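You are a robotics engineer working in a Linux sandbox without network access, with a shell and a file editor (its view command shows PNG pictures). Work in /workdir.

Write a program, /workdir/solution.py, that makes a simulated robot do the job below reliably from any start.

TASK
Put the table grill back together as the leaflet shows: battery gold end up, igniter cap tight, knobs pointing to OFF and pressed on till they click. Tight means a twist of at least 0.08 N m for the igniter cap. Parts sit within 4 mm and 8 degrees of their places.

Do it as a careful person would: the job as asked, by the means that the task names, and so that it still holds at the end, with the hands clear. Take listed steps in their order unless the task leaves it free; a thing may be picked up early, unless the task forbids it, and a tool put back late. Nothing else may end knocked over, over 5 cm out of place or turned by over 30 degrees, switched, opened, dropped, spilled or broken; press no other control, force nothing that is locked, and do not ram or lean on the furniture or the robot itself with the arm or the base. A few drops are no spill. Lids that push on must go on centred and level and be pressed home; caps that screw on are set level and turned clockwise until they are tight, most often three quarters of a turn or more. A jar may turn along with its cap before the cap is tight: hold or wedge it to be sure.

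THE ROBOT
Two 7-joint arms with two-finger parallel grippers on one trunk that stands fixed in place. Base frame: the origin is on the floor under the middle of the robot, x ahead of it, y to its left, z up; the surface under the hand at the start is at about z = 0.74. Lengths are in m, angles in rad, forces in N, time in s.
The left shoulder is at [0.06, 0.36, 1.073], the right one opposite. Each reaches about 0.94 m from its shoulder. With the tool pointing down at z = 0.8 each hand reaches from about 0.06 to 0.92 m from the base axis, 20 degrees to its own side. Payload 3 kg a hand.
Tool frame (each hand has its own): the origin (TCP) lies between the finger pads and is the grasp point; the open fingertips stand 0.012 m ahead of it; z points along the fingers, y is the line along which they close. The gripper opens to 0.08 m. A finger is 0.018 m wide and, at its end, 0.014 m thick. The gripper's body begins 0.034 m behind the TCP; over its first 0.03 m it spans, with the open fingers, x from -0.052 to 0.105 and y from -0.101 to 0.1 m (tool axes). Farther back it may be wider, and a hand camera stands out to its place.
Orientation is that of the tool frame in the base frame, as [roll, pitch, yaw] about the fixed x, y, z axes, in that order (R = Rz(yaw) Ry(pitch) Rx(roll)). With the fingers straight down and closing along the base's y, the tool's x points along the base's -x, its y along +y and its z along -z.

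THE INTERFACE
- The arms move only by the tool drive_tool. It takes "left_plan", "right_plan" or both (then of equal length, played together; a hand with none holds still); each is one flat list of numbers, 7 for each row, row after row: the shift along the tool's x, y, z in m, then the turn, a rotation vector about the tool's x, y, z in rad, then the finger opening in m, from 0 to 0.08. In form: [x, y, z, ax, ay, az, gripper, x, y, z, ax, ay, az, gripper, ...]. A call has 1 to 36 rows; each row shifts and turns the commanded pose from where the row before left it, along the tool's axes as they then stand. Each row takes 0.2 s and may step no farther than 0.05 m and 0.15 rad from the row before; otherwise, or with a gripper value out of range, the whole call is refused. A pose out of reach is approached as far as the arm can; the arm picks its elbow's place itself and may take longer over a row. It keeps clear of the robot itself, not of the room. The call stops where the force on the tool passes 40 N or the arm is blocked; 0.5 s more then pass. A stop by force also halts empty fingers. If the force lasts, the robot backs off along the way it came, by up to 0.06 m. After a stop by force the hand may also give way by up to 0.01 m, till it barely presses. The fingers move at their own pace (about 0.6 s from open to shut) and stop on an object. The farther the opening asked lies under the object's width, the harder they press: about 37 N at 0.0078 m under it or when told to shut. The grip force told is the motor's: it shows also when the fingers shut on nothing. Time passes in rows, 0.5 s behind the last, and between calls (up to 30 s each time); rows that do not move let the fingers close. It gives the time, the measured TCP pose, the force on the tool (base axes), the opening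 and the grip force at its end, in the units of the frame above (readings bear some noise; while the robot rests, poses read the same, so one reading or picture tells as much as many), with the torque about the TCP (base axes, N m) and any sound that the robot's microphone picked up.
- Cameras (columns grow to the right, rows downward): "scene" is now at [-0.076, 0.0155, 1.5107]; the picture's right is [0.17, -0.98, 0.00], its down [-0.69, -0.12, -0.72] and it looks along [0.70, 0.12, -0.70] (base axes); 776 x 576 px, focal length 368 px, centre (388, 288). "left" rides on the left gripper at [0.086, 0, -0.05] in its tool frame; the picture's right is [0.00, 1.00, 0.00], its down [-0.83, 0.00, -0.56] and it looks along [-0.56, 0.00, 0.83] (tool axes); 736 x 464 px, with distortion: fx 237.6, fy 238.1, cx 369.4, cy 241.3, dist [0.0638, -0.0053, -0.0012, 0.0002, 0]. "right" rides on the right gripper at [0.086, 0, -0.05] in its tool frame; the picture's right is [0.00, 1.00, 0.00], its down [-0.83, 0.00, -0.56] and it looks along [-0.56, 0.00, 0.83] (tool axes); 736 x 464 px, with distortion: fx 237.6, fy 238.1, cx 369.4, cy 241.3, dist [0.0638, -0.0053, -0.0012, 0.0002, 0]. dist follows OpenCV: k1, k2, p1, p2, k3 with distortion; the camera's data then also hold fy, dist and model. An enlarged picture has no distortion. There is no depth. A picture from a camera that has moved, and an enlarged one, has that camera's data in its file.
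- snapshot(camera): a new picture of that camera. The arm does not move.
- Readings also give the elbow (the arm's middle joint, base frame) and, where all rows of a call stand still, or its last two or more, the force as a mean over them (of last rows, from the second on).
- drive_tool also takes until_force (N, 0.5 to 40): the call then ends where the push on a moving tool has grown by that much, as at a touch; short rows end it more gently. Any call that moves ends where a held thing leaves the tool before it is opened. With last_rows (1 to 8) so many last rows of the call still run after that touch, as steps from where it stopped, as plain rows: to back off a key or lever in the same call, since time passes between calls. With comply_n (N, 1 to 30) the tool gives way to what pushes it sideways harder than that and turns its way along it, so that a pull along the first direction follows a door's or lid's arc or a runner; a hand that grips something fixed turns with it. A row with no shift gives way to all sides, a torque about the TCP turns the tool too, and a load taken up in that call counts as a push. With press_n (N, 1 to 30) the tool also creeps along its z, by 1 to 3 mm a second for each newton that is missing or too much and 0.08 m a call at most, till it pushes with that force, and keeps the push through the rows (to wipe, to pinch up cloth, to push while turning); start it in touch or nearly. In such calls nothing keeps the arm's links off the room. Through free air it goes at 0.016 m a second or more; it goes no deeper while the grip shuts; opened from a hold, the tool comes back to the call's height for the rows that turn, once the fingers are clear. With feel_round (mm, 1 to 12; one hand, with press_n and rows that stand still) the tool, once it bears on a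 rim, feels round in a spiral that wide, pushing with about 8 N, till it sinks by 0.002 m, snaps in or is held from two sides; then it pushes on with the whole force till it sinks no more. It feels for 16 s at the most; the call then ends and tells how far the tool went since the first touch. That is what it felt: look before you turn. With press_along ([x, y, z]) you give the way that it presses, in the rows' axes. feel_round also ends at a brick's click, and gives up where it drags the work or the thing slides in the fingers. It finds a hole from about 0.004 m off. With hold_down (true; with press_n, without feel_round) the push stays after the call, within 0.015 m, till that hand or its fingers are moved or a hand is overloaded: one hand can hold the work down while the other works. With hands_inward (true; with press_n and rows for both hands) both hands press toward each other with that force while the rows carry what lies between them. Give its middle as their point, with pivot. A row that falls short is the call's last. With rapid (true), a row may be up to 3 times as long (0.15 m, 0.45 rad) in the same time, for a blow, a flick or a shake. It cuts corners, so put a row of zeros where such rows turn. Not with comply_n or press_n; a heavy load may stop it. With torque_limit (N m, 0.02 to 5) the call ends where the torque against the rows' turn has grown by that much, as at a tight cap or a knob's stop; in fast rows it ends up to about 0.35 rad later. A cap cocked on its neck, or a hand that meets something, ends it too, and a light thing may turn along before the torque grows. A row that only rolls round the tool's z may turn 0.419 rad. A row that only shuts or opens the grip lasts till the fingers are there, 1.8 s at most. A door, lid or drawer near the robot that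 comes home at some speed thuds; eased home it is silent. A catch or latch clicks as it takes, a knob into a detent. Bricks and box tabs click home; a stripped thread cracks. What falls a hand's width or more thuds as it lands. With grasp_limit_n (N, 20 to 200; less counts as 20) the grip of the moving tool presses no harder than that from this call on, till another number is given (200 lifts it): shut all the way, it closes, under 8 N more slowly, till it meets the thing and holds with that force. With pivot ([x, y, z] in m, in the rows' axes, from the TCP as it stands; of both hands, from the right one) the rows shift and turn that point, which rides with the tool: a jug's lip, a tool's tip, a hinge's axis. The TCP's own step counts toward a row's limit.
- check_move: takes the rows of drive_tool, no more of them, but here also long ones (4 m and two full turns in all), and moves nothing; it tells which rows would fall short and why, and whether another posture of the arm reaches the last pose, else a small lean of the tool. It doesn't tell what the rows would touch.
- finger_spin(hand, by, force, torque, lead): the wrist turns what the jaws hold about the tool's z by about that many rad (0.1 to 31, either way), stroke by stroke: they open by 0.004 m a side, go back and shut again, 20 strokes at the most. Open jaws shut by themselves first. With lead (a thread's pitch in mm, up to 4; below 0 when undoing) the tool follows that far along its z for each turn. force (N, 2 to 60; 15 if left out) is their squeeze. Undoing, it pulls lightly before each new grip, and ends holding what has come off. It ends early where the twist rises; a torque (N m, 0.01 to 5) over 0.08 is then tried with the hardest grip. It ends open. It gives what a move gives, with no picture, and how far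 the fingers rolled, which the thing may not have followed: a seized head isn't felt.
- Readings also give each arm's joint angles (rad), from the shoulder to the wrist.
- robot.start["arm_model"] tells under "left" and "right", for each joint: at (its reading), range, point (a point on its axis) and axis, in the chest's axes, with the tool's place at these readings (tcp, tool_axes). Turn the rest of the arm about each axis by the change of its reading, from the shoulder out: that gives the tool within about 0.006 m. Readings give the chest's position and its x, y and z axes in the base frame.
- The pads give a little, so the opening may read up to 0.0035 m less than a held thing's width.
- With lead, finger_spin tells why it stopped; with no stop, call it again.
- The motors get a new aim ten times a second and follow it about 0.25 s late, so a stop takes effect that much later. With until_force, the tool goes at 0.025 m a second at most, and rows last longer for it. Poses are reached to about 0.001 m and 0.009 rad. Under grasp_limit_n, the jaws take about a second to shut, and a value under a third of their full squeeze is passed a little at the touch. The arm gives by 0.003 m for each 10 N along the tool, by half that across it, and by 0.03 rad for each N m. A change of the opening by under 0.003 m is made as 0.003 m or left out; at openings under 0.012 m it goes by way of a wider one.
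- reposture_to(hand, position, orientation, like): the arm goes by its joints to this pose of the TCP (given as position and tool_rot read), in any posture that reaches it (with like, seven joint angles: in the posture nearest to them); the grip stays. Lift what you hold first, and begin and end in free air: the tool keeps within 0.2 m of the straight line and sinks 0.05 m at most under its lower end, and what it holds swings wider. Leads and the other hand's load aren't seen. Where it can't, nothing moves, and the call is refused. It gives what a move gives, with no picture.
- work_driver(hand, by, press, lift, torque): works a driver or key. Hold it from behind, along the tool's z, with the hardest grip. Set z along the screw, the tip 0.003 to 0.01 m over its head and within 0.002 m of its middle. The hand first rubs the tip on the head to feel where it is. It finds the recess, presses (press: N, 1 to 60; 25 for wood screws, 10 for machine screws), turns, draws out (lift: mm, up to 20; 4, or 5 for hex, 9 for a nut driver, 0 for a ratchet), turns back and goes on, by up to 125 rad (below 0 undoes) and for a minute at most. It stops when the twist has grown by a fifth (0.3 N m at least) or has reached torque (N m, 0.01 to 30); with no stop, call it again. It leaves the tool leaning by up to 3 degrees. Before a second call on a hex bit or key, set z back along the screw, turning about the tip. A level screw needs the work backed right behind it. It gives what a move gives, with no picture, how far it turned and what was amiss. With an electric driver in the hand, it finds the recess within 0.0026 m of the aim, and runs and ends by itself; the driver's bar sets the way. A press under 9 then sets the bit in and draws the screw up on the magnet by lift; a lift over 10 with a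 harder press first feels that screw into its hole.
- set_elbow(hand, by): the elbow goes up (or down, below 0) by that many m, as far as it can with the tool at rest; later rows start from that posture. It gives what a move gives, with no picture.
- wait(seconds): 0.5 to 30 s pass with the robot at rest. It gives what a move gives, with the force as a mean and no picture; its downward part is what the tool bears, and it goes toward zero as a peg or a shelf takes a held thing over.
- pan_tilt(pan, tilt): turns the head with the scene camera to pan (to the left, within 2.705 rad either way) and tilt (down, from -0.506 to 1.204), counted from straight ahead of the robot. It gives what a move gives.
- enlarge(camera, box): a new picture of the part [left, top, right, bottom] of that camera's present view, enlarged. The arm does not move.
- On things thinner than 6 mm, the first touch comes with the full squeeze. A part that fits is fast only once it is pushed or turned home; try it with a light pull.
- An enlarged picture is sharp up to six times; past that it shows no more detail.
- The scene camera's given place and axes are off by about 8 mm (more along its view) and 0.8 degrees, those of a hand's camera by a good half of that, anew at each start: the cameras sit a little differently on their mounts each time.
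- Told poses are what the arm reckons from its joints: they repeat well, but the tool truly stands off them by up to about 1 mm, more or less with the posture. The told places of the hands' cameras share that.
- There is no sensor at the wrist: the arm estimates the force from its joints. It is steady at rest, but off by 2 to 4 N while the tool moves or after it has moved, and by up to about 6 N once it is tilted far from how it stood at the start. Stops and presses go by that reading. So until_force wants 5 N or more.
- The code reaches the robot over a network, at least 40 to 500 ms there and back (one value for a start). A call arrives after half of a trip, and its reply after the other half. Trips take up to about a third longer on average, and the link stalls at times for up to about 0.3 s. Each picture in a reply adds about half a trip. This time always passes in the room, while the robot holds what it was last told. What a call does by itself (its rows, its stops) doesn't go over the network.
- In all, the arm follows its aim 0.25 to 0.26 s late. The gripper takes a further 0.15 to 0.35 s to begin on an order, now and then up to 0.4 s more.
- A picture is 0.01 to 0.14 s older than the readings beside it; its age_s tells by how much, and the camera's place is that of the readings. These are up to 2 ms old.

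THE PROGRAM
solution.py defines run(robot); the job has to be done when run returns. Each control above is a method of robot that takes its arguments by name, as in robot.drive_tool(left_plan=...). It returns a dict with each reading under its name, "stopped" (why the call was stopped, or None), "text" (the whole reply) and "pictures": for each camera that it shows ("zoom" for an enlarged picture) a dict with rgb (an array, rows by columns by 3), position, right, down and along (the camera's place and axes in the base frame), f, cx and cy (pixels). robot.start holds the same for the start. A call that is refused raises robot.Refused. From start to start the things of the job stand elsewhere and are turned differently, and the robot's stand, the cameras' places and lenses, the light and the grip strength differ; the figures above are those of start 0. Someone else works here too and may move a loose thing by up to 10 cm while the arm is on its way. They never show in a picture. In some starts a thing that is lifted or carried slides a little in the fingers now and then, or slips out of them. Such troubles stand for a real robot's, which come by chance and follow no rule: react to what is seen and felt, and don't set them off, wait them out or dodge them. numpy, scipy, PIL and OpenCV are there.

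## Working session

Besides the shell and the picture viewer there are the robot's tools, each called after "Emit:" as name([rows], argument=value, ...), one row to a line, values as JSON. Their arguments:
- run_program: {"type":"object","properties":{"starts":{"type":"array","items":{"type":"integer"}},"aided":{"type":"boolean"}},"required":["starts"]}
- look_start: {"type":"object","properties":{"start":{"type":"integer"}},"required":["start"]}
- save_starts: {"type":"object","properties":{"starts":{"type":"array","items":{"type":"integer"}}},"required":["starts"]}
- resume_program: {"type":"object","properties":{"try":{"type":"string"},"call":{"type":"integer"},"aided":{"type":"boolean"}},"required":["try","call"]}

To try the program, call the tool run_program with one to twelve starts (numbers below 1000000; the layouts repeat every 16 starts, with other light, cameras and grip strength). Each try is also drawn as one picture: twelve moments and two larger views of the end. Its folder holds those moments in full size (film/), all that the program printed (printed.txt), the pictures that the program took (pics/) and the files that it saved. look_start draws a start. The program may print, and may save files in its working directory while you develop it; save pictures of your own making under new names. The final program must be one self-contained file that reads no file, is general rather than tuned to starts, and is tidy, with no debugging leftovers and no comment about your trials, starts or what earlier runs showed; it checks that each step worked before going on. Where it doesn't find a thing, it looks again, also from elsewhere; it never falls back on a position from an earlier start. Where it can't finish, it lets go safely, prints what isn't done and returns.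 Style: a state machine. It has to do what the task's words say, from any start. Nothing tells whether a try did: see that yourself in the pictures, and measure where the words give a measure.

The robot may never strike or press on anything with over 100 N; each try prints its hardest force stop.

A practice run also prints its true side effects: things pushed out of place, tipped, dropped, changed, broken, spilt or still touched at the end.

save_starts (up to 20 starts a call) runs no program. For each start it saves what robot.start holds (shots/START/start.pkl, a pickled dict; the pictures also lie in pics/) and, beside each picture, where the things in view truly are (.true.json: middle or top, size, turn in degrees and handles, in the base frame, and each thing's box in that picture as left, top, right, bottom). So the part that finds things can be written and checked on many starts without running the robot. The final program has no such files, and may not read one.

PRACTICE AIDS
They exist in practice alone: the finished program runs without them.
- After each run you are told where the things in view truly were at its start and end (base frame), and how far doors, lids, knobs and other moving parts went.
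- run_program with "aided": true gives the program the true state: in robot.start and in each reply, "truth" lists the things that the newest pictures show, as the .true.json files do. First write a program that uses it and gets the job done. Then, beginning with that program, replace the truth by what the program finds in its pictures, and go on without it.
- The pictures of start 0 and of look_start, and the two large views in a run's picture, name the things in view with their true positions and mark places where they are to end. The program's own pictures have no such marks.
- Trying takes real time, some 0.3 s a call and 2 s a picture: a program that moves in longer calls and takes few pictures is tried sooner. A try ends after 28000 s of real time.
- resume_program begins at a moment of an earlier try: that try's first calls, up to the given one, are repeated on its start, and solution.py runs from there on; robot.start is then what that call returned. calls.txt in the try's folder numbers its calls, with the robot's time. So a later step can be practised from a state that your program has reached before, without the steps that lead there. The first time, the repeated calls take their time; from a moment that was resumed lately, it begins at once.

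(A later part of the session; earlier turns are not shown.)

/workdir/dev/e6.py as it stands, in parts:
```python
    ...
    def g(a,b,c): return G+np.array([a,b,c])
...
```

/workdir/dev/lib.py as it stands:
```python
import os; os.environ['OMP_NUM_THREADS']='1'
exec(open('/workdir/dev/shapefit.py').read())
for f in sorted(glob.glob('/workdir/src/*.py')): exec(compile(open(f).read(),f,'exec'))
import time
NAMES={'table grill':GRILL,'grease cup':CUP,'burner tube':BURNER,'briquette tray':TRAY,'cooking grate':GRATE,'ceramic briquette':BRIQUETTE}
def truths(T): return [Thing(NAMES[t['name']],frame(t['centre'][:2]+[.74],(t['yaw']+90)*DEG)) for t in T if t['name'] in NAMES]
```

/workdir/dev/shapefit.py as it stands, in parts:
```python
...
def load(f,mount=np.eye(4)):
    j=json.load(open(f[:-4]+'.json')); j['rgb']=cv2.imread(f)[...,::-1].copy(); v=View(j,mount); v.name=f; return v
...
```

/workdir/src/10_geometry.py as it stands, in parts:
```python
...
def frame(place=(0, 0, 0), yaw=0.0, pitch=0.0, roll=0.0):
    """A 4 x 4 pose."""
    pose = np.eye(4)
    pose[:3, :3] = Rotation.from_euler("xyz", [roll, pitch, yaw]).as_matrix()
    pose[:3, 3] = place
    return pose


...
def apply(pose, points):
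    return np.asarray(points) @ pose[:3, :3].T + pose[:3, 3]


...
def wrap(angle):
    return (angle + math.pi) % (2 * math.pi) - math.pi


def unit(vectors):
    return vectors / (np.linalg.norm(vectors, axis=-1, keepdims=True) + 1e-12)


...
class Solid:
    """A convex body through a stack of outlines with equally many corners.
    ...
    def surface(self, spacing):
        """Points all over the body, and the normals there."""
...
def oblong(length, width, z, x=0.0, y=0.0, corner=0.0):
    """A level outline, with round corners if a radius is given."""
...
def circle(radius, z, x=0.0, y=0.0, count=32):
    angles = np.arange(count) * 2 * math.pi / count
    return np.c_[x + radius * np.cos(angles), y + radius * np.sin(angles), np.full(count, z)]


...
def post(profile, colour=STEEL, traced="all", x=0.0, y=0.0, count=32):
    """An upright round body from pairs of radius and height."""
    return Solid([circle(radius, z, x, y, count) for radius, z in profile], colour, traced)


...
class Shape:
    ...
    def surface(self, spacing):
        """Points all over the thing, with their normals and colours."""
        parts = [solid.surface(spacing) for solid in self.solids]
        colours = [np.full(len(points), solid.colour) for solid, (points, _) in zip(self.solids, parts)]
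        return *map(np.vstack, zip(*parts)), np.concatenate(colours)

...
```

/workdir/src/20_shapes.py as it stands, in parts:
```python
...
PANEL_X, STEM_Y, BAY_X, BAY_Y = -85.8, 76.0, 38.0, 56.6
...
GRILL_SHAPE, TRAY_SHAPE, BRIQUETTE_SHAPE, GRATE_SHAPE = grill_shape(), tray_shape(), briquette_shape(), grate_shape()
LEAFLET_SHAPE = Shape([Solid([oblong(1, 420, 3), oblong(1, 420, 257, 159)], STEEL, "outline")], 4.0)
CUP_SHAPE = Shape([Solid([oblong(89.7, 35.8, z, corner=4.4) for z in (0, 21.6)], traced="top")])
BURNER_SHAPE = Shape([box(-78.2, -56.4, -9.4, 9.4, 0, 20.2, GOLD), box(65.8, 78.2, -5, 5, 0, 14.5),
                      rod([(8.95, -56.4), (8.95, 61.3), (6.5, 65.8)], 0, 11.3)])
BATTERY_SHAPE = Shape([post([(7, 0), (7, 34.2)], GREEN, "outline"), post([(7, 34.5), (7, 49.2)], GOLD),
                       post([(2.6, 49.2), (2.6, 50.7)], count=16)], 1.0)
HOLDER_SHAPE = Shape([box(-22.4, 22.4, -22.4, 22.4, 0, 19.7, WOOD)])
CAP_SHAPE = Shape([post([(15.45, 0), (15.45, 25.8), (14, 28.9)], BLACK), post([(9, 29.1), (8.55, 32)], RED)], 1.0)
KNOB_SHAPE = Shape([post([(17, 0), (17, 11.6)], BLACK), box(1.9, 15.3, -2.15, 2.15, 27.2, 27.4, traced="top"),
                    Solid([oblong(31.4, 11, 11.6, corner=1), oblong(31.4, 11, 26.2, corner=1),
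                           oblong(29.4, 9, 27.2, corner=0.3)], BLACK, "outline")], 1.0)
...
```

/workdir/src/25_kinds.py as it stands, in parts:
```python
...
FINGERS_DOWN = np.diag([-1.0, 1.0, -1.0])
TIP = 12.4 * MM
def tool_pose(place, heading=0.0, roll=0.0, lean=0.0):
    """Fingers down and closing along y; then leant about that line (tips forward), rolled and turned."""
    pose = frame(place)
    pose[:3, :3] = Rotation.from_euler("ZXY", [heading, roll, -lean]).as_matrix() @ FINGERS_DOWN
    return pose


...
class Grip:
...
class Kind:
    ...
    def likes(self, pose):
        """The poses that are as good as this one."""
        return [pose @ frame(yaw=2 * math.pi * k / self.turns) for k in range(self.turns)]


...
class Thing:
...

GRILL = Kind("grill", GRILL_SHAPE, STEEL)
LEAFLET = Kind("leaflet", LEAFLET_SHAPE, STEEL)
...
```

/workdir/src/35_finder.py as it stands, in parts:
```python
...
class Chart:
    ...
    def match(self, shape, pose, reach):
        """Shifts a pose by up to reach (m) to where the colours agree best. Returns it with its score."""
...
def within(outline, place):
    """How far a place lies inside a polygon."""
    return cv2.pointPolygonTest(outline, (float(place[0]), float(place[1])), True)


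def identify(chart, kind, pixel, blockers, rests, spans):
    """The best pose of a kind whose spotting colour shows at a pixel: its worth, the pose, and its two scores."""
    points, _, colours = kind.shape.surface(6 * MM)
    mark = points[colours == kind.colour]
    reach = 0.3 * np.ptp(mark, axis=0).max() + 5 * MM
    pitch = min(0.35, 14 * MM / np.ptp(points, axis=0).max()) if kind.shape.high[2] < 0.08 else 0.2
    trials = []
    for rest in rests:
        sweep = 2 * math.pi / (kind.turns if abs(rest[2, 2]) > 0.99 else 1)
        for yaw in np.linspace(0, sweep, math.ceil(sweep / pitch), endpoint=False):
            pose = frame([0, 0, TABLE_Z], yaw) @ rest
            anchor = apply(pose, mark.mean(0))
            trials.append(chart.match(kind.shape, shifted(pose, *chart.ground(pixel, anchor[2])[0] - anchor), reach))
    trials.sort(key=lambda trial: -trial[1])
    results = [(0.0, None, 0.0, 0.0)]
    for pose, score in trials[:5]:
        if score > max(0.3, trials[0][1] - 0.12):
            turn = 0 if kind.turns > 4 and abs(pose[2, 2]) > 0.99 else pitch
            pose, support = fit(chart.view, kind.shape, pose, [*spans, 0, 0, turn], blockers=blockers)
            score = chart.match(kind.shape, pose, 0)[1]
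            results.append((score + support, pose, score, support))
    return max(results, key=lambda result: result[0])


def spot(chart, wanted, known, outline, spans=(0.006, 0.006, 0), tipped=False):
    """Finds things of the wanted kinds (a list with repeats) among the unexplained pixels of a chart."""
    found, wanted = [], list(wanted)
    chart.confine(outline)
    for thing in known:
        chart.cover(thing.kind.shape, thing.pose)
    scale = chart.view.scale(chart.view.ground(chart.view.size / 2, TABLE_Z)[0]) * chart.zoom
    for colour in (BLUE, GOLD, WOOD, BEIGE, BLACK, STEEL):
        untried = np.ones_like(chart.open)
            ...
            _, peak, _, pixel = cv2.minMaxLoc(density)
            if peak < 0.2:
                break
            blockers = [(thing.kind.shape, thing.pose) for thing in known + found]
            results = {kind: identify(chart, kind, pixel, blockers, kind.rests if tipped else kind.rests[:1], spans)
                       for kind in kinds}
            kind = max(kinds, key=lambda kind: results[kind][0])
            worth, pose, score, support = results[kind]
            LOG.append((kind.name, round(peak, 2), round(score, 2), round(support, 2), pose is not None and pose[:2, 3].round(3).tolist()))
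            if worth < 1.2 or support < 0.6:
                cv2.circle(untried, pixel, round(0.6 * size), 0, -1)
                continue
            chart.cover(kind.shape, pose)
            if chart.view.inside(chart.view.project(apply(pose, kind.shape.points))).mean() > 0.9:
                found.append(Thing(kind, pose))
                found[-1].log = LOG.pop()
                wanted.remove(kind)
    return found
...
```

View /workdir/pics/t.png

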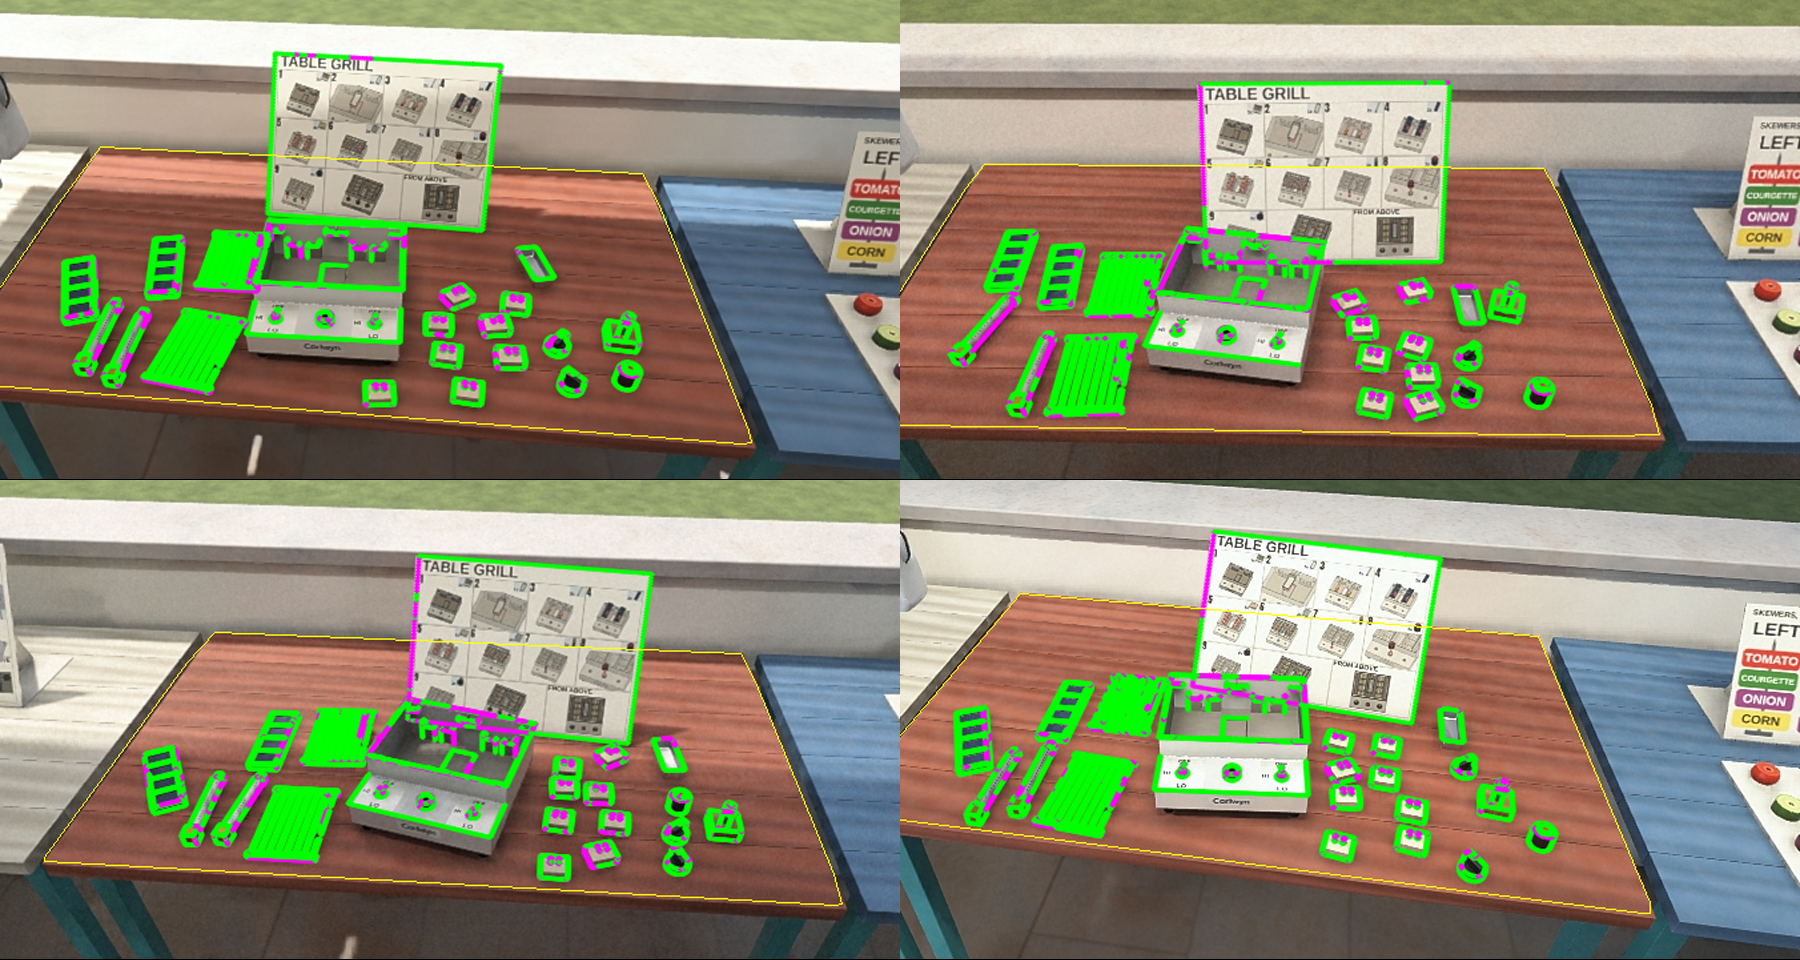

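```bash
cd /workdir; python3 - <<'E'
s=open('src/35_finder.py').read()
a=s.index('    trials.sort('); b=s.index('def spot(')
s=s[:a]+'''    trials.sort(key=lambda trial: -trial[1])
    if trials[0][1] < 0.3:
        return 0.0, None, 0.0, 0.0

    def refined(pose, wide):
        turn = 0 if kind.turns > 4 and abs(pose[2, 2]) > 0.99 else pitch
        pose, support = fit(chart.view, kind.shape, pose, [*wide * np.array(spans), 0, 0, turn], blockers=blockers)
        score = chart.match(kind.shape, pose, 0)[1]
        return score + support, pose, score, support

    results = [refined(pose, 1) for pose, score in trials[:4] if score > trials[0][1] - 0.12]
    best = max(results, key=lambda result: result[0])[1]
    results += [refined(best @ frame(yaw=yaw), 2) for yaw in ((0, math.pi) if kind.turns == 1 else (0,))]
    return max(results, key=lambda result: result[0])


'''+s[b:]
s=s.replace("pose[:2, 3].round(3).tolist()))\n","pose[:2, 3].round(3).tolist()))  #DEV\n").replace("LOG.pop()\n","LOG.pop()  #DEV\n").replace("LOG=[]\n","LOG=[]  #DEV\n")
open('src/35_finder.py','w').write(s)

s=open('src/25_kinds.py').read()
s=s[:s.index('GRILL = Kind')]+'''def grips(width, floor, yaws=(0,), offsets=(0,), leans=range(-35, 36, 5), y=0.0, balance=0.0, cost=0.0):
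    """Grips across a width (mm) with the fingers' lowest corner at the height floor, offset along the part's x."""
    made = []
    for yaw, offset, lean, gap in itertools.product(yaws, offsets, leans, (6, 3.5)):
        sine = math.sin(lean * DEG)
        tips = frame([offset * MM, y * MM, 0], yaw * DEG) @ tool_pose(
            [8 * sine * MM, 0, (floor + 9 * abs(sine)) * MM], lean=lean * DEG)
        made.append(Grip(tips @ frame([0, 0, -TIP]), width * MM, max(width + 2 * gap, 13) * MM,
                         cost + (lean / 30) ** 2 + ((offset - balance) / 45) ** 2 + 0.4 * (gap < 6)))
    return made


def rolled(upright, height, angle):
    """The same grips, also rolled both ways round a tube that lies along x at that height (mm)."""
    axis = frame([0, 0, height * MM])
    return [Grip(axis @ frame(roll=roll) @ inv(axis) @ grip.pose, grip.width, grip.opening, grip.cost + abs(roll))
            for grip in upright for roll in (0, angle * DEG, -angle * DEG)]


GRILL = Kind("grill", GRILL_SHAPE, STEEL)
LEAFLET = Kind("leaflet", LEAFLET_SHAPE, STEEL)
HOLDER = Kind("battery holder", HOLDER_SHAPE, WOOD, 4)
CUP = Kind("grease cup", CUP_SHAPE, STEEL, 2, grips(35.8, 8, offsets=range(-30, 31, 10)), 4 * MM, 12 * MM)
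BURNER = Kind("burner", BURNER_SHAPE, GOLD, 1,
              rolled(grips(17.9, 6.5, (0, 180), range(-42, 29, 14), balance=-10), 11.3, 8), 23 * MM, 19 * MM)
TRAY = Kind("tray", TRAY_SHAPE, BLUE, 2, grips(49.8, 2, offsets=range(-60, 61, 15)), 8 * MM, 6 * MM)
BRIQUETTE = Kind("briquette", BRIQUETTE_SHAPE, BEIGE, 2, grips(40.9, 7) + grips(33.1, 7, (90,)), 9 * MM, 4.5 * MM)
GRATE = Kind("grate", GRATE_SHAPE, STEEL, 1, grips(5.2, 15, (0, 180), range(-24, 25, 12), y=-48.6), 10 * MM, 2 * MM)
BATTERY = Kind("battery", BATTERY_SHAPE, GOLD, 24, grips(14, 33), 33 * MM, 25 * MM, [frame([0, 0, 4 * MM])])
CAP = Kind("igniter cap", CAP_SHAPE, BLACK, 24, grips(30.9, 13), 11 * MM)
KNOB = Kind("knob", KNOB_SHAPE, BLACK, 1, grips(11, 13, (0, 180)), 10 * MM)


@dataclass(eq=False)
class Seat:
    kind: Kind
    pose: np.ndarray  # in the axes of the grill, or of the part on the seat that it lies in
    within: "Seat" = None
    thing: Thing = None


def leaflet_seats():
    """Every part's place, in the order of the leaflet's steps."""
    def seat(kind, x, y, z, yaw=0.0, within=None):
        return Seat(kind, frame(np.array([x, y, z]) * MM, yaw), within)

    trays = [seat(TRAY, BAY_X, y, 54.6) for y in (BAY_Y, -BAY_Y)]
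    return [seat(CUP, BAY_X, 0, 28), seat(BURNER, BAY_X, BAY_Y, 32), seat(BURNER, BAY_X, -BAY_Y, 32), *trays,
            *[seat(BRIQUETTE, (k - 1.5) * 38.45, 0, 3, within=tray) for tray in trays for k in range(4)],
            seat(GRATE, BAY_X, BAY_Y, 87.5, math.pi), seat(GRATE, BAY_X, -BAY_Y, 87.5),
            seat(BATTERY, PANEL_X, 0, 24), seat(CAP, PANEL_X, 0, 61),
            seat(KNOB, PANEL_X, STEM_Y, 61.5), seat(KNOB, PANEL_X, -STEM_Y, 61.5)]
'''
open('src/25_kinds.py','w').write(s)
E
cat >> src/20_shapes.py <<'E'


@functools.cache
def hand_hull(opening):
    """Points, with normals, on the room that the hand needs at an opening (mm), margins included."""
    camera = [(95, -43), (113, -69), (87, -88), (68, -60)]
    parts = [Solid([oblong(19, 15, 13.4, 0, side * (opening + 14) / 2), oblong(22, 22, -23, 0, side * (opening + 31) / 2),
                    oblong(22, 22, -34, 0, side * (opening + 31) / 2)]).surface(3 * MM) for side in (1, -1)]
    parts += [solid.surface(6 * MM) for solid in (
        Solid([oblong(38, 203, -32.3), oblong(46, 206, -40), oblong(68, 208, -100)]), box(-55, -26, -21, 21, -82, -43),
        box(25, 80, -12, 12, -90, -64), Solid([[[x, y, z] for x, z in camera] for y in (-16, 16)]))]
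    parts.append(post([(50, -100), (95, -118), (95, -165)], count=16).surface(15 * MM))
    return tuple(map(np.vstack, zip(*parts)))
E
cat > src/40_planner.py <<'E'


# ---------------------------------------------------------------- reach and room

SIDES = {"left": 1, "right": -1}
FULL_REACH = 0.712  # from the shoulder to the wrist, just short of a straight arm
MARGINS = (2, 4, 7, 12, 25)  # mm of room to the side
CRAMPED = np.array([2.0, 0.8, 0.3, 0.1, 0.0])  # what it costs to have no more than that


def shoulder(hand):
    return np.array([0.06, 0.36 * SIDES[hand], 1.073])


def wrist(hand, tools):
    along = tools[:, :3, 2]
    line = tools[:, :3, 3] - 0.207 * along - shoulder(hand)
    return shoulder(hand) + line - 0.088 * unit(line - along * (line * along).sum(1, keepdims=True))


def stretch(hand, tools):
    return np.linalg.norm(wrist(hand, tools) - shoulder(hand), axis=1)


def headings(hand, tools):
    """Which way the arm points, and how far the hand is turned against it, within the last joint's range."""
    line = tools[:, :3, 3] - shoulder(hand)
    bearing = np.arctan2(line[:, 1], line[:, 0]) - SIDES[hand] * math.pi / 4
    return bearing, wrap(np.arctan2(-tools[:, 0, 1], tools[:, 1, 1]) - bearing)


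def reach_cost(hand, tools):
    """How awkward each pose, and the way straight up from it, is for the arm; infinite where it cannot get."""
    length = np.maximum(stretch(hand, tools), stretch(hand, frame([0, 0, 0.07]) @ tools))
    turn = np.abs(headings(hand, tools)[1])
    inline = (unit(wrist(hand, tools) - shoulder(hand)) * tools[:, :3, 2]).sum(1)
    cost = (np.maximum(length - 0.67, 0) / 0.04) ** 2 + 0.05 * turn + 3 * np.maximum(turn - 2.4, 0)
    cost += 8 * np.maximum(inline - 0.55, 0)
    return np.where((length < FULL_REACH) & (turn < 2.74) & (inline < 0.8), cost, np.inf)


class Relief:
    """How high things stand at each millimetre of the table, widened by each of the MARGINS."""

    CORNER, SIZE = np.array([0.3, -0.8]), np.array([1000, 1800])

    def __init__(self, things):
        heights = np.full(self.SIZE.prod(), TABLE_Z, np.float32)
        for thing in things:
            points, normals, _ = thing.kind.shape.surface(2 * MM)
            points = apply(thing.pose, points[normals @ thing.pose[2, :3] > 0.02])
            np.maximum.at(heights, self.cells(points), np.float32(points[:, 2]))
        layers = [heights.reshape(self.SIZE)]
        for more in np.diff((0,) + MARGINS):
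            layers.append(cv2.dilate(layers[-1], np.uint8(np.hypot(*np.ogrid[-more:more + 1, -more:more + 1])
                                                          < more + 0.3)))
        self.heights = cv2.merge(layers[1:]).reshape(-1, len(MARGINS))

    def cells(self, points):
        x, y = (np.clip((points[..., k] - self.CORNER[k]) / MM, 0, self.SIZE[k] - 1).astype(int) for k in (0, 1))
        return x * self.SIZE[1] + y

    def overlap(self, points):
        """How far each set of points would have to rise to be clear, for each margin."""
        return (self.heights[self.cells(points)] - np.float32(points[..., 2:])).max(-2)

    def rise(self, hull, poses):
        """The same for a body at poses that differ only by shifts and by turns about the vertical."""
        points = hull[0][hull[1] @ poses[0, 2, :3] < -0.02]
        return self.overlap(points @ poses[:, :3, :3].transpose(0, 2, 1) + poses[:, None, :3, 3])

    def hand_rise(self, hand, tools, opening):
        under = np.vstack([circle(radius, -75, count=24) for radius in (20, 45, 70, 95, 120)]) * MM
        return np.maximum(self.rise(hand_hull(round(opening / MM)), tools),
                          self.overlap(wrist(hand, tools)[:, None] + under)[:, 3:4])


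def route(hand, start, end, opening, relief, load=None):
    """Poses that lead up, across and down, clear of everything. load is a held shape and its pose in the tool."""
    def numbers(pose):
        _, roll, lean = Rotation.from_matrix(pose[:3, :3] @ FINGERS_DOWN).as_euler("ZXY")
        return np.r_[pose[:3, 3], sum(headings(hand, pose[None]))[0], roll, -lean]

    a, b = numbers(start), numbers(end)
    count = 2 + int(max(np.linalg.norm((b - a)[:3]) / 0.04, np.abs(b - a)[3:].sum() / 0.14))
    for _ in range(3):
        tools = np.array([tool_pose(row[:3], *row[3:]) for row in np.linspace(a, b, count)])
        inward = unit((shoulder(hand) - wrist(hand, tools)) * [1, 1, 0])
        tools[:, :3, 3] += inward * np.maximum(stretch(hand, tools) - FULL_REACH, 0)[:, None]
        cruise = TABLE_Z + 0.085
        for tool in tools[:, None]:
            rise = relief.hand_rise(hand, tool, opening)[0, -1]
            if load:
                rise = max(rise, relief.rise(load[0].surface(6 * MM), tool @ load[1])[0, -1])
            cruise = max(cruise, tool[0, 2, 3] + rise + 0.018)
        if cruise < min(a[2], b[2]) + 2 * MM:
            break
        a[2], b[2] = max(a[2], cruise), max(b[2], cruise)
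    return [tools[0], *tools, tools[-1], end]


# ---------------------------------------------------------------- choosing hands and grips

@dataclass
class Stand:
    """A way for a hand to hold a part that lies at a pose, raised as far as the hand needs."""
    cost: float
    pose: np.ndarray
    rise: float


@dataclass
class Move:
    thing: Thing
    hand: str
    grip: Grip
    pick: Stand
    place: Stand
    seat: Seat = None  # none where the part is only laid down elsewhere, to be taken anew

    @property
    def cost(self):
        return self.grip.cost + self.pick.cost + self.place.cost


def release_opening(grip):
    return max(grip.width + 7 * MM, 13 * MM)


def rate(relief, hand, grip, poses, opening, drop=0.0):
    """The cost of holding a part at each of the poses, and how far over it the hand has to stop."""
    tools = poses @ grip.pose
    cost, rise = reach_cost(hand, tools), np.zeros(len(poses))
    near = np.flatnonzero(np.isfinite(cost))
    if len(near):
        rises = np.maximum(relief.hand_rise(hand, tools[near], opening), 0)
        costs = np.where(rises <= drop, CRAMPED + rises / (12 * MM), np.inf)
        cost[near] += costs.min(1)
        rise[near] = rises[np.arange(len(near)), costs.argmin(1)]
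    return cost, rise


def stands(relief, kind, pose, placing=False):
    """The best Stand for each hand and grip that can take a part from a pose, or put it there."""
    poses, found = np.array(kind.likes(pose)), {}
    for hand, grip in itertools.product(SIDES, kind.grips):
        if pose[2, :3] @ grip.pose[:3, 2] < (-0.999 if placing and kind is CAP else -0.6):
            cost, rise = rate(relief, hand, grip, poses, *((release_opening(grip), kind.drop) if placing
                                                           else (grip.opening,)))
            best = cost.argmin()
            if np.isfinite(cost[best]):
                found[hand, grip] = Stand(cost[best], poses[best], rise[best])
    return found


def direct_move(thing, seat, picks, places):
    return min((Move(thing, *key, picks[key], places[key], seat) for key in picks if key in places),
               key=lambda move: move.cost, default=None)


def shortlist(options):
    """The cheapest few of each family of grips."""
    families = {}
    for hand, grip in sorted(options, key=lambda key: key[1].cost + options[key].cost):
        family = hand, *np.rint(grip.pose[:3, 1]), round(2 * grip.pose[2, 0])
        families.setdefault(family, (hand, grip))
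    return list(families.values())[:6]


def free_poses(relief, outline, kind, yaws):
    """Upright poses on the table with room all round."""
    low, high = np.maximum(outline.min(0), Relief.CORNER), np.minimum(outline.max(0), [0.95, 1.0])
    places = [place for place in itertools.product(*map(np.arange, low, high, (0.015, 0.02)))
              if within(outline, place) > 0.02 + 0.5 * kind.shape.high[:2].max()]
    poses = np.tile([frame([0, 0, TABLE_Z], yaw) for yaw in yaws], (len(places), 1, 1))
    poses[:, :2, 3] = np.repeat(places, len(yaws), axis=0)
    low, high = kind.shape.low / MM, kind.shape.high / MM
    sole = box(low[0], high[0], low[1], high[1], 1, 2).surface(25 * MM)
    return poses[relief.rise(sole, poses)[:, 3] < 0]


def relay_move(relief, outline, thing, picks, places):
    """A move to a spot on the table from which the part can be taken as its seat needs. Returns it and its cost."""
    if not picks or not places:
        return None, np.inf
    kind, both = thing.kind, (picks, places)
    yaws = np.arange(24) * math.pi / 12
    poses = free_poses(relief, outline, kind, yaws[:24 // min(kind.turns, 2)])
    flips = [frame(yaw=yaw) for yaw in (0, math.pi)[:kind.turns]]
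    keys = [list(itertools.product(shortlist(options), flips)) for options in both]

    def costs(how):
        return [np.array([options[hand, grip].cost + grip.cost + how(hand, grip, poses @ flip)
                          for (hand, grip), flip in some]) for options, some in zip(both, keys)]

    rough = sum(cost.min(0) for cost in costs(lambda hand, grip, poses: reach_cost(hand, poses @ grip.pose)))
    rough += np.linalg.norm(poses[:, :3, 3] - thing.pose[:3, 3], axis=1)
    order = np.argsort(rough)[:np.isfinite(rough).sum()]
    candidates, best = poses, (None, np.inf)
    for batch in np.array_split(order, len(order) // 200 + 1):
        if not len(batch) or rough[batch[0]] > best[1] - 0.5:
            break
        poses = candidates[batch]
        down, up = costs(lambda hand, grip, poses: rate(relief, hand, grip, poses, grip.opening)[0])
        total = down.min(0) + up.min(0) + np.linalg.norm(poses[:, :3, 3] - thing.pose[:3, 3], axis=1)
        spot_number = total.argmin()
        if total[spot_number] < best[1]:
            key, flip = keys[0][down[:, spot_number].argmin()]
            best = Move(thing, *key, picks[key], Stand(0.0, poses[spot_number] @ flip, 0.0)), total[spot_number]
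    return best
E
cat > dev/t_plan.py <<'E'
exec(open('/workdir/dev/lib.py').read())
K={k.name:k for k in(GRILL,LEAFLET,HOLDER,CUP,BURNER,TRAY,BRIQUETTE,GRATE,BATTERY,CAP,KNOB)}
def show(m):
    def d(st):
        T=st.pose@m.grip.pose; h,r,l=Rotation.from_matrix(T[:3,:3]@FINGERS_DOWN).as_euler('ZXY',degrees=True); return f'({T[0,3]:.2f},{T[1,3]:.2f} h{h:.0f} c{st.cost:.1f})'
    h,r,l=Rotation.from_matrix(m.grip.pose[:3,:3]@FINGERS_DOWN).as_euler('ZXY',degrees=True)
    return f"{m.thing.kind.name[:5]} {m.hand[0]} w{m.grip.width*1e3:.0f} l{-l:.0f} r{r:.0f} {d(m.pick)}->{d(m.place)} up{m.place.rise*1e3:.0f} {'' if m.seat else 'RELAY'}"
for k in map(int,sys.argv[1:]):
    out,W=pickle.load(open(f'data/w{k}.pkl','rb')); things=[Thing(K[n],p) for n,p in W]; G=things[0]; seats=leaflet_seats(); t0=time.time(); print('== start',k,G.pose[:2,3])
    def goal(s): return (s.within.thing if s.within else G).pose@s.pose
    for it in range(45):
        todo=[s for s in seats if not s.thing]
        if not todo: break
        kind=todo[0].kind; rel=Relief(things); P={s:stands(rel,kind,goal(s),True) for s in todo if s.kind is kind}
        seat=max(P,key=lambda s:min([v.cost+g.cost for (h,g),v in P[s].items()],default=99))
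        loose=[t for t in things if t.kind is kind and not any(s.thing is t for s in seats)]
        R={t:Relief([u for u in things if u is not t and not(kind is BATTERY and u.kind is HOLDER)]) for t in loose}; PK={t:stands(R[t],kind,t.pose) for t in loose}
        ms=[m for t in loose if (m:=direct_move(t,seat,PK[t],P[seat]))]; m=min(ms,key=lambda m:m.cost,default=None)
        if not m:
            t=min(loose,key=lambda t:min([v.cost+g.cost for (h,g),v in PK[t].items()],default=99)); t1=time.time(); m,c=relay_move(R[t],out,t,PK[t],P[seat])
            if not m: print('  NO MOVE',kind.name,'picks',len(PK[t]),'places',len(P[seat])); seat.thing=t; t.pose=goal(seat); continue
            print('  ',show(m),round(c,1),round(time.time()-t1,1),'s')
        elif m.cost>3.5 or kind in(CUP,BURNER): print('  ',show(m))
        m.thing.pose=goal(seat) if m.seat else m.place.pose
        if m.seat: seat.thing=m.thing
    print('  time',round(time.time()-t0))
E
python3 dev/t_plan.py 1 > /tmp/o2 & python3 dev/t_plan.py 6; wait; cat /tmp/o2
```

```text
== start 6 [ 0.787 -0.01 ]
   greas r w36 l10 r0 (0.84,-0.30 h13 c0.3)->(0.79,-0.01 h-0 c1.4) up6 
   burne l w18 l10 r8 (0.68,0.36 h-3 c0.3)->(0.80,0.05 h-0 c1.5) up8 
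   burne l w18 l20 r-8 (0.69,0.41 h1 c0.3)->(0.80,-0.07 h-0 c2.9) up16 
  NO MOVE tray picks 176 places 0
  NO MOVE tray picks 120 places 0
  NO MOVE briquette picks 56 places 0
  NO MOVE briquette picks 30 places 0
  NO MOVE briquette picks 82 places 0
  NO MOVE briquette picks 58 places 0
  NO MOVE briquette picks 0 places 12
   briqu r w33 l25 r0 (0.84,-0.20 h90 c2.8)->(0.62,-0.17 h90 c0.0) up0 RELAY 5.0 0.5 s
  NO MOVE briquette picks 0 places 28
   grate l w5 l-0 r0 (0.67,0.17 h-6 c0.1)->(0.64,0.23 h-60 c0.0) up0 RELAY 0.8 0.3 s
  NO MOVE grate picks 0 places 148
  time 16
== start 1 [0.738 0.197]
   greas r w36 l15 r0 (0.78,-0.17 h7 c0.3)->(0.53,0.29 h15 c0.0) up0 RELAY 2.4 0.1 s
   greas l w36 l-0 r0 (0.55,0.29 h15 c0.2)->(0.77,0.20 h-3 c0.3) up0 
   burne l w18 l-0 r-8 (0.67,0.61 h-10 c0.0)->(0.76,0.14 h-3 c0.8) up6 
   burne l w18 l-0 r8 (0.58,0.49 h4 c0.3)->(0.76,0.25 h-3 c0.8) up6 
  NO MOVE tray picks 242 places 0
  NO MOVE tray picks 118 places 0
  NO MOVE briquette picks 106 places 0
  NO MOVE briquette picks 104 places 0
  NO MOVE briquette picks 30 places 0
  NO MOVE briquette picks 60 places 0
   briqu r w41 l25 r0 (0.85,-0.08 h24 c0.9)->(0.75,0.14 h-3 c2.1) up3 
   briqu r w33 l10 r0 (0.75,0.00 h99 c0.6)->(0.69,-0.04 h45 c0.0) up0 RELAY 1.8 0.4 s
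  NO MOVE briquette picks 0 places 22
  NO MOVE grate picks 0 places 224
   ignit r w31 l-0 r0 (0.64,-0.26 h60 c0.0)->(0.62,-0.10 h90 c0.0) up0 RELAY 0.5 0.4 s
  time 18
```

```bash
cd /workdir && ls -la . src dev data runs && wc -l src/*.py dev/*.py
```

```text
.:
total 44
drwxr-xr-x  9 agent agent 4096 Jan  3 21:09 .
drwxr-xr-x 22 root  root  4096 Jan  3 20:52 ..
drwxr-xr-x  2 agent agent 4096 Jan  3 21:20 data
drwxr-xr-x  2 agent agent 4096 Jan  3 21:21 dev
drwxr-xr-x  2 agent agent 4096 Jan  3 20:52 pics
drwxr-xr-x 16 agent agent 4096 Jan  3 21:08 runs
drwxr-xr-x 18 agent agent 4096 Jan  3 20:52 shots
-rw-r--r--  1 agent agent 5290 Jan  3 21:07 solution.py
drwxr-xr-x  2 agent agent 4096 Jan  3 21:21 src
drwxr-xr-x  3 agent agent 4096 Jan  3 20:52 start0

data:
total 34056
drwxr-xr-x 2 agent agent    4096 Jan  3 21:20 .
drwxr-xr-x 9 agent agent    4096 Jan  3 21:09 ..
-rw-r--r-- 1 agent agent    5381 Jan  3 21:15 mounts.pkl
-rw-r--r-- 1 agent agent 4981814 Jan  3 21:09 s0.pkl
-rw-r--r-- 1 agent agent 4622405 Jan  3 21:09 s1.pkl
-rw-r--r-- 1 agent agent 4247771 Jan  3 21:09 s2.pkl
-rw-r--r-- 1 agent agent 4220118 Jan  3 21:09 s3.pkl
-rw-r--r-- 1 agent agent 4033503 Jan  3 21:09 s4.pkl
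-rw-r--r-- 1 agent agent 3903311 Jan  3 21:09 s5.pkl
-rw-r--r-- 1 agent agent 4548991 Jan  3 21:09 s6.pkl
-rw-r--r-- 1 agent agent 4245415 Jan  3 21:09 s7.pkl
-rw-r--r-- 1 agent agent    1418 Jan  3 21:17 smounts.pkl
-rw-r--r-- 1 agent agent    3963 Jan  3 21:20 w0.pkl
-rw-r--r-- 1 agent agent    3963 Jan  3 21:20 w1.pkl
-rw-r--r-- 1 agent agent    3963 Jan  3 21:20 w2.pkl
-rw-r--r-- 1 agent agent    3947 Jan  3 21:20 w3.pkl
-rw-r--r-- 1 agent agent    3963 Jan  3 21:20 w4.pkl
-rw-r--r-- 1 agent agent    3963 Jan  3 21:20 w5.pkl
-rw-r--r-- 1 agent agent    3955 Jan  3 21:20 w6.pkl
-rw-r--r-- 1 agent agent    3979 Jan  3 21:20 w7.pkl

dev:
total 108
drwxr-xr-x 2 agent agent 4096 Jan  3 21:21 .
drwxr-xr-x 9 agent agent 4096 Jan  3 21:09 ..
-rw-r--r-- 1 agent agent  931 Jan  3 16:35 e1.py
-rw-r--r-- 1 agent agent 1031 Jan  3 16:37 e2.py
-rw-r--r-- 1 agent agent 1299 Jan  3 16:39 e3.py
-rw-r--r-- 1 agent agent 2004 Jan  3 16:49 e4.py
-rw-r--r-- 1 agent agent 2305 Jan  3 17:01 e5.py
-rw-r--r-- 1 agent agent 2675 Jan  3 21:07 e6.py
-rw-r--r-- 1 agent agent 2615 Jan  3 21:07 explib.py
-rw-r--r-- 1 agent agent 1041 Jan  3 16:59 grill.json
-rw-r--r-- 1 agent agent  224 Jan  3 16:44 he0.npy
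-rw-r--r-- 1 agent agent  256 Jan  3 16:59 hl.npy
-rw-r--r-- 1 agent agent  256 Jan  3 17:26 hr.npy
-rw-r--r-- 1 agent agent  459 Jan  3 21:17 lib.py
-rw-r--r-- 1 agent agent 3959 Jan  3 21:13 m_grill.py
-rw-r--r-- 1 agent agent 1500 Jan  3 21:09 m_knob.py
-rw-r--r-- 1 agent agent 1354 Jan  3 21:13 m_pad.py
-rw-r--r-- 1 agent agent 3700 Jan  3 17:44 m_parts.py
-rw-r--r-- 1 agent agent 1381 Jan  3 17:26 m_right.py
-rw-r--r-- 1 agent agent 2991 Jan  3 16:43 meas.py
-rw-r--r-- 1 agent agent  722 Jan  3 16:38 mont.py
-rw-r--r-- 1 agent agent 4172 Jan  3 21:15 shapefit.py
-rw-r--r-- 1 agent agent 1300 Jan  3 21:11 t_cal.py
-rw-r--r-- 1 agent agent 2633 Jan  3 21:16 t_col.py
-rw-r--r-- 1 agent agent 1734 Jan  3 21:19 t_find.py
-rw-r--r-- 1 agent agent 2148 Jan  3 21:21 t_plan.py

runs:
total 64
drwxr-xr-x 16 agent agent 4096 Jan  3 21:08 .
drwxr-xr-x  9 agent agent 4096 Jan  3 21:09 ..
drwxr-xr-x  3 agent agent 4096 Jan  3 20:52 002_start0
drwxr-xr-x  3 agent agent 4096 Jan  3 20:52 003_start0
drwxr-xr-x  2 agent agent 4096 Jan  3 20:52 004_start0
drwxr-xr-x  2 agent agent 4096 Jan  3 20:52 005_start0
drwxr-xr-x  2 agent agent 4096 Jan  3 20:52 006_start0
drwxr-xr-x  2 agent agent 4096 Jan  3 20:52 007_start0
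drwxr-xr-x  4 agent agent 4096 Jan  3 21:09 008_start0
drwxr-xr-x  4 agent agent 4096 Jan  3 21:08 008_start1
drwxr-xr-x  4 agent agent 4096 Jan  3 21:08 008_start2
drwxr-xr-x  4 agent agent 4096 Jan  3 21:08 008_start3
drwxr-xr-x  4 agent agent 4096 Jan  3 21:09 008_start4
drwxr-xr-x  4 agent agent 4096 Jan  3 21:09 008_start5
drwxr-xr-x  4 agent agent 4096 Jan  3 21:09 008_start6
drwxr-xr-x  4 agent agent 4096 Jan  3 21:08 008_start7

src:
total 72
drwxr-xr-x 2 agent agent 4096 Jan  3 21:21 .
drwxr-xr-x 9 agent agent 4096 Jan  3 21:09 ..
-rw-r--r-- 1 agent agent 9135 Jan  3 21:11 10_geometry.py
-rw-r--r-- 1 agent agent 6065 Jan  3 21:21 20_shapes.py
-rw-r--r-- 1 agent agent 4309 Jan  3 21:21 25_kinds.py
-rw-r--r-- 1 agent agent 8548 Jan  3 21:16 30_vision.py
-rw-r--r-- 1 agent agent 8915 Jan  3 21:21 35_finder.py
-rw-r--r-- 1 agent agent 9707 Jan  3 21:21 40_planner.py
  218 src/10_geometry.py
   98 src/20_shapes.py
   97 src/25_kinds.py
  167 src/30_vision.py
  162 src/35_finder.py
  210 src/40_planner.py
   18 dev/e1.py
   20 dev/e2.py
   28 dev/e3.py
   35 dev/e4.py
   44 dev/e5.py
   34 dev/e6.py
   51 dev/explib.py
    6 dev/lib.py
   46 dev/m_grill.py
   18 dev/m_knob.py
   24 dev/m_pad.py
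   44 dev/m_parts.py
   19 dev/m_right.py
   57 dev/meas.py
   15 dev/mont.py
   65 dev/shapefit.py
   18 dev/t_cal.py
   26 dev/t_col.py
   21 dev/t_find.py
   26 dev/t_plan.py
 1567 total
```

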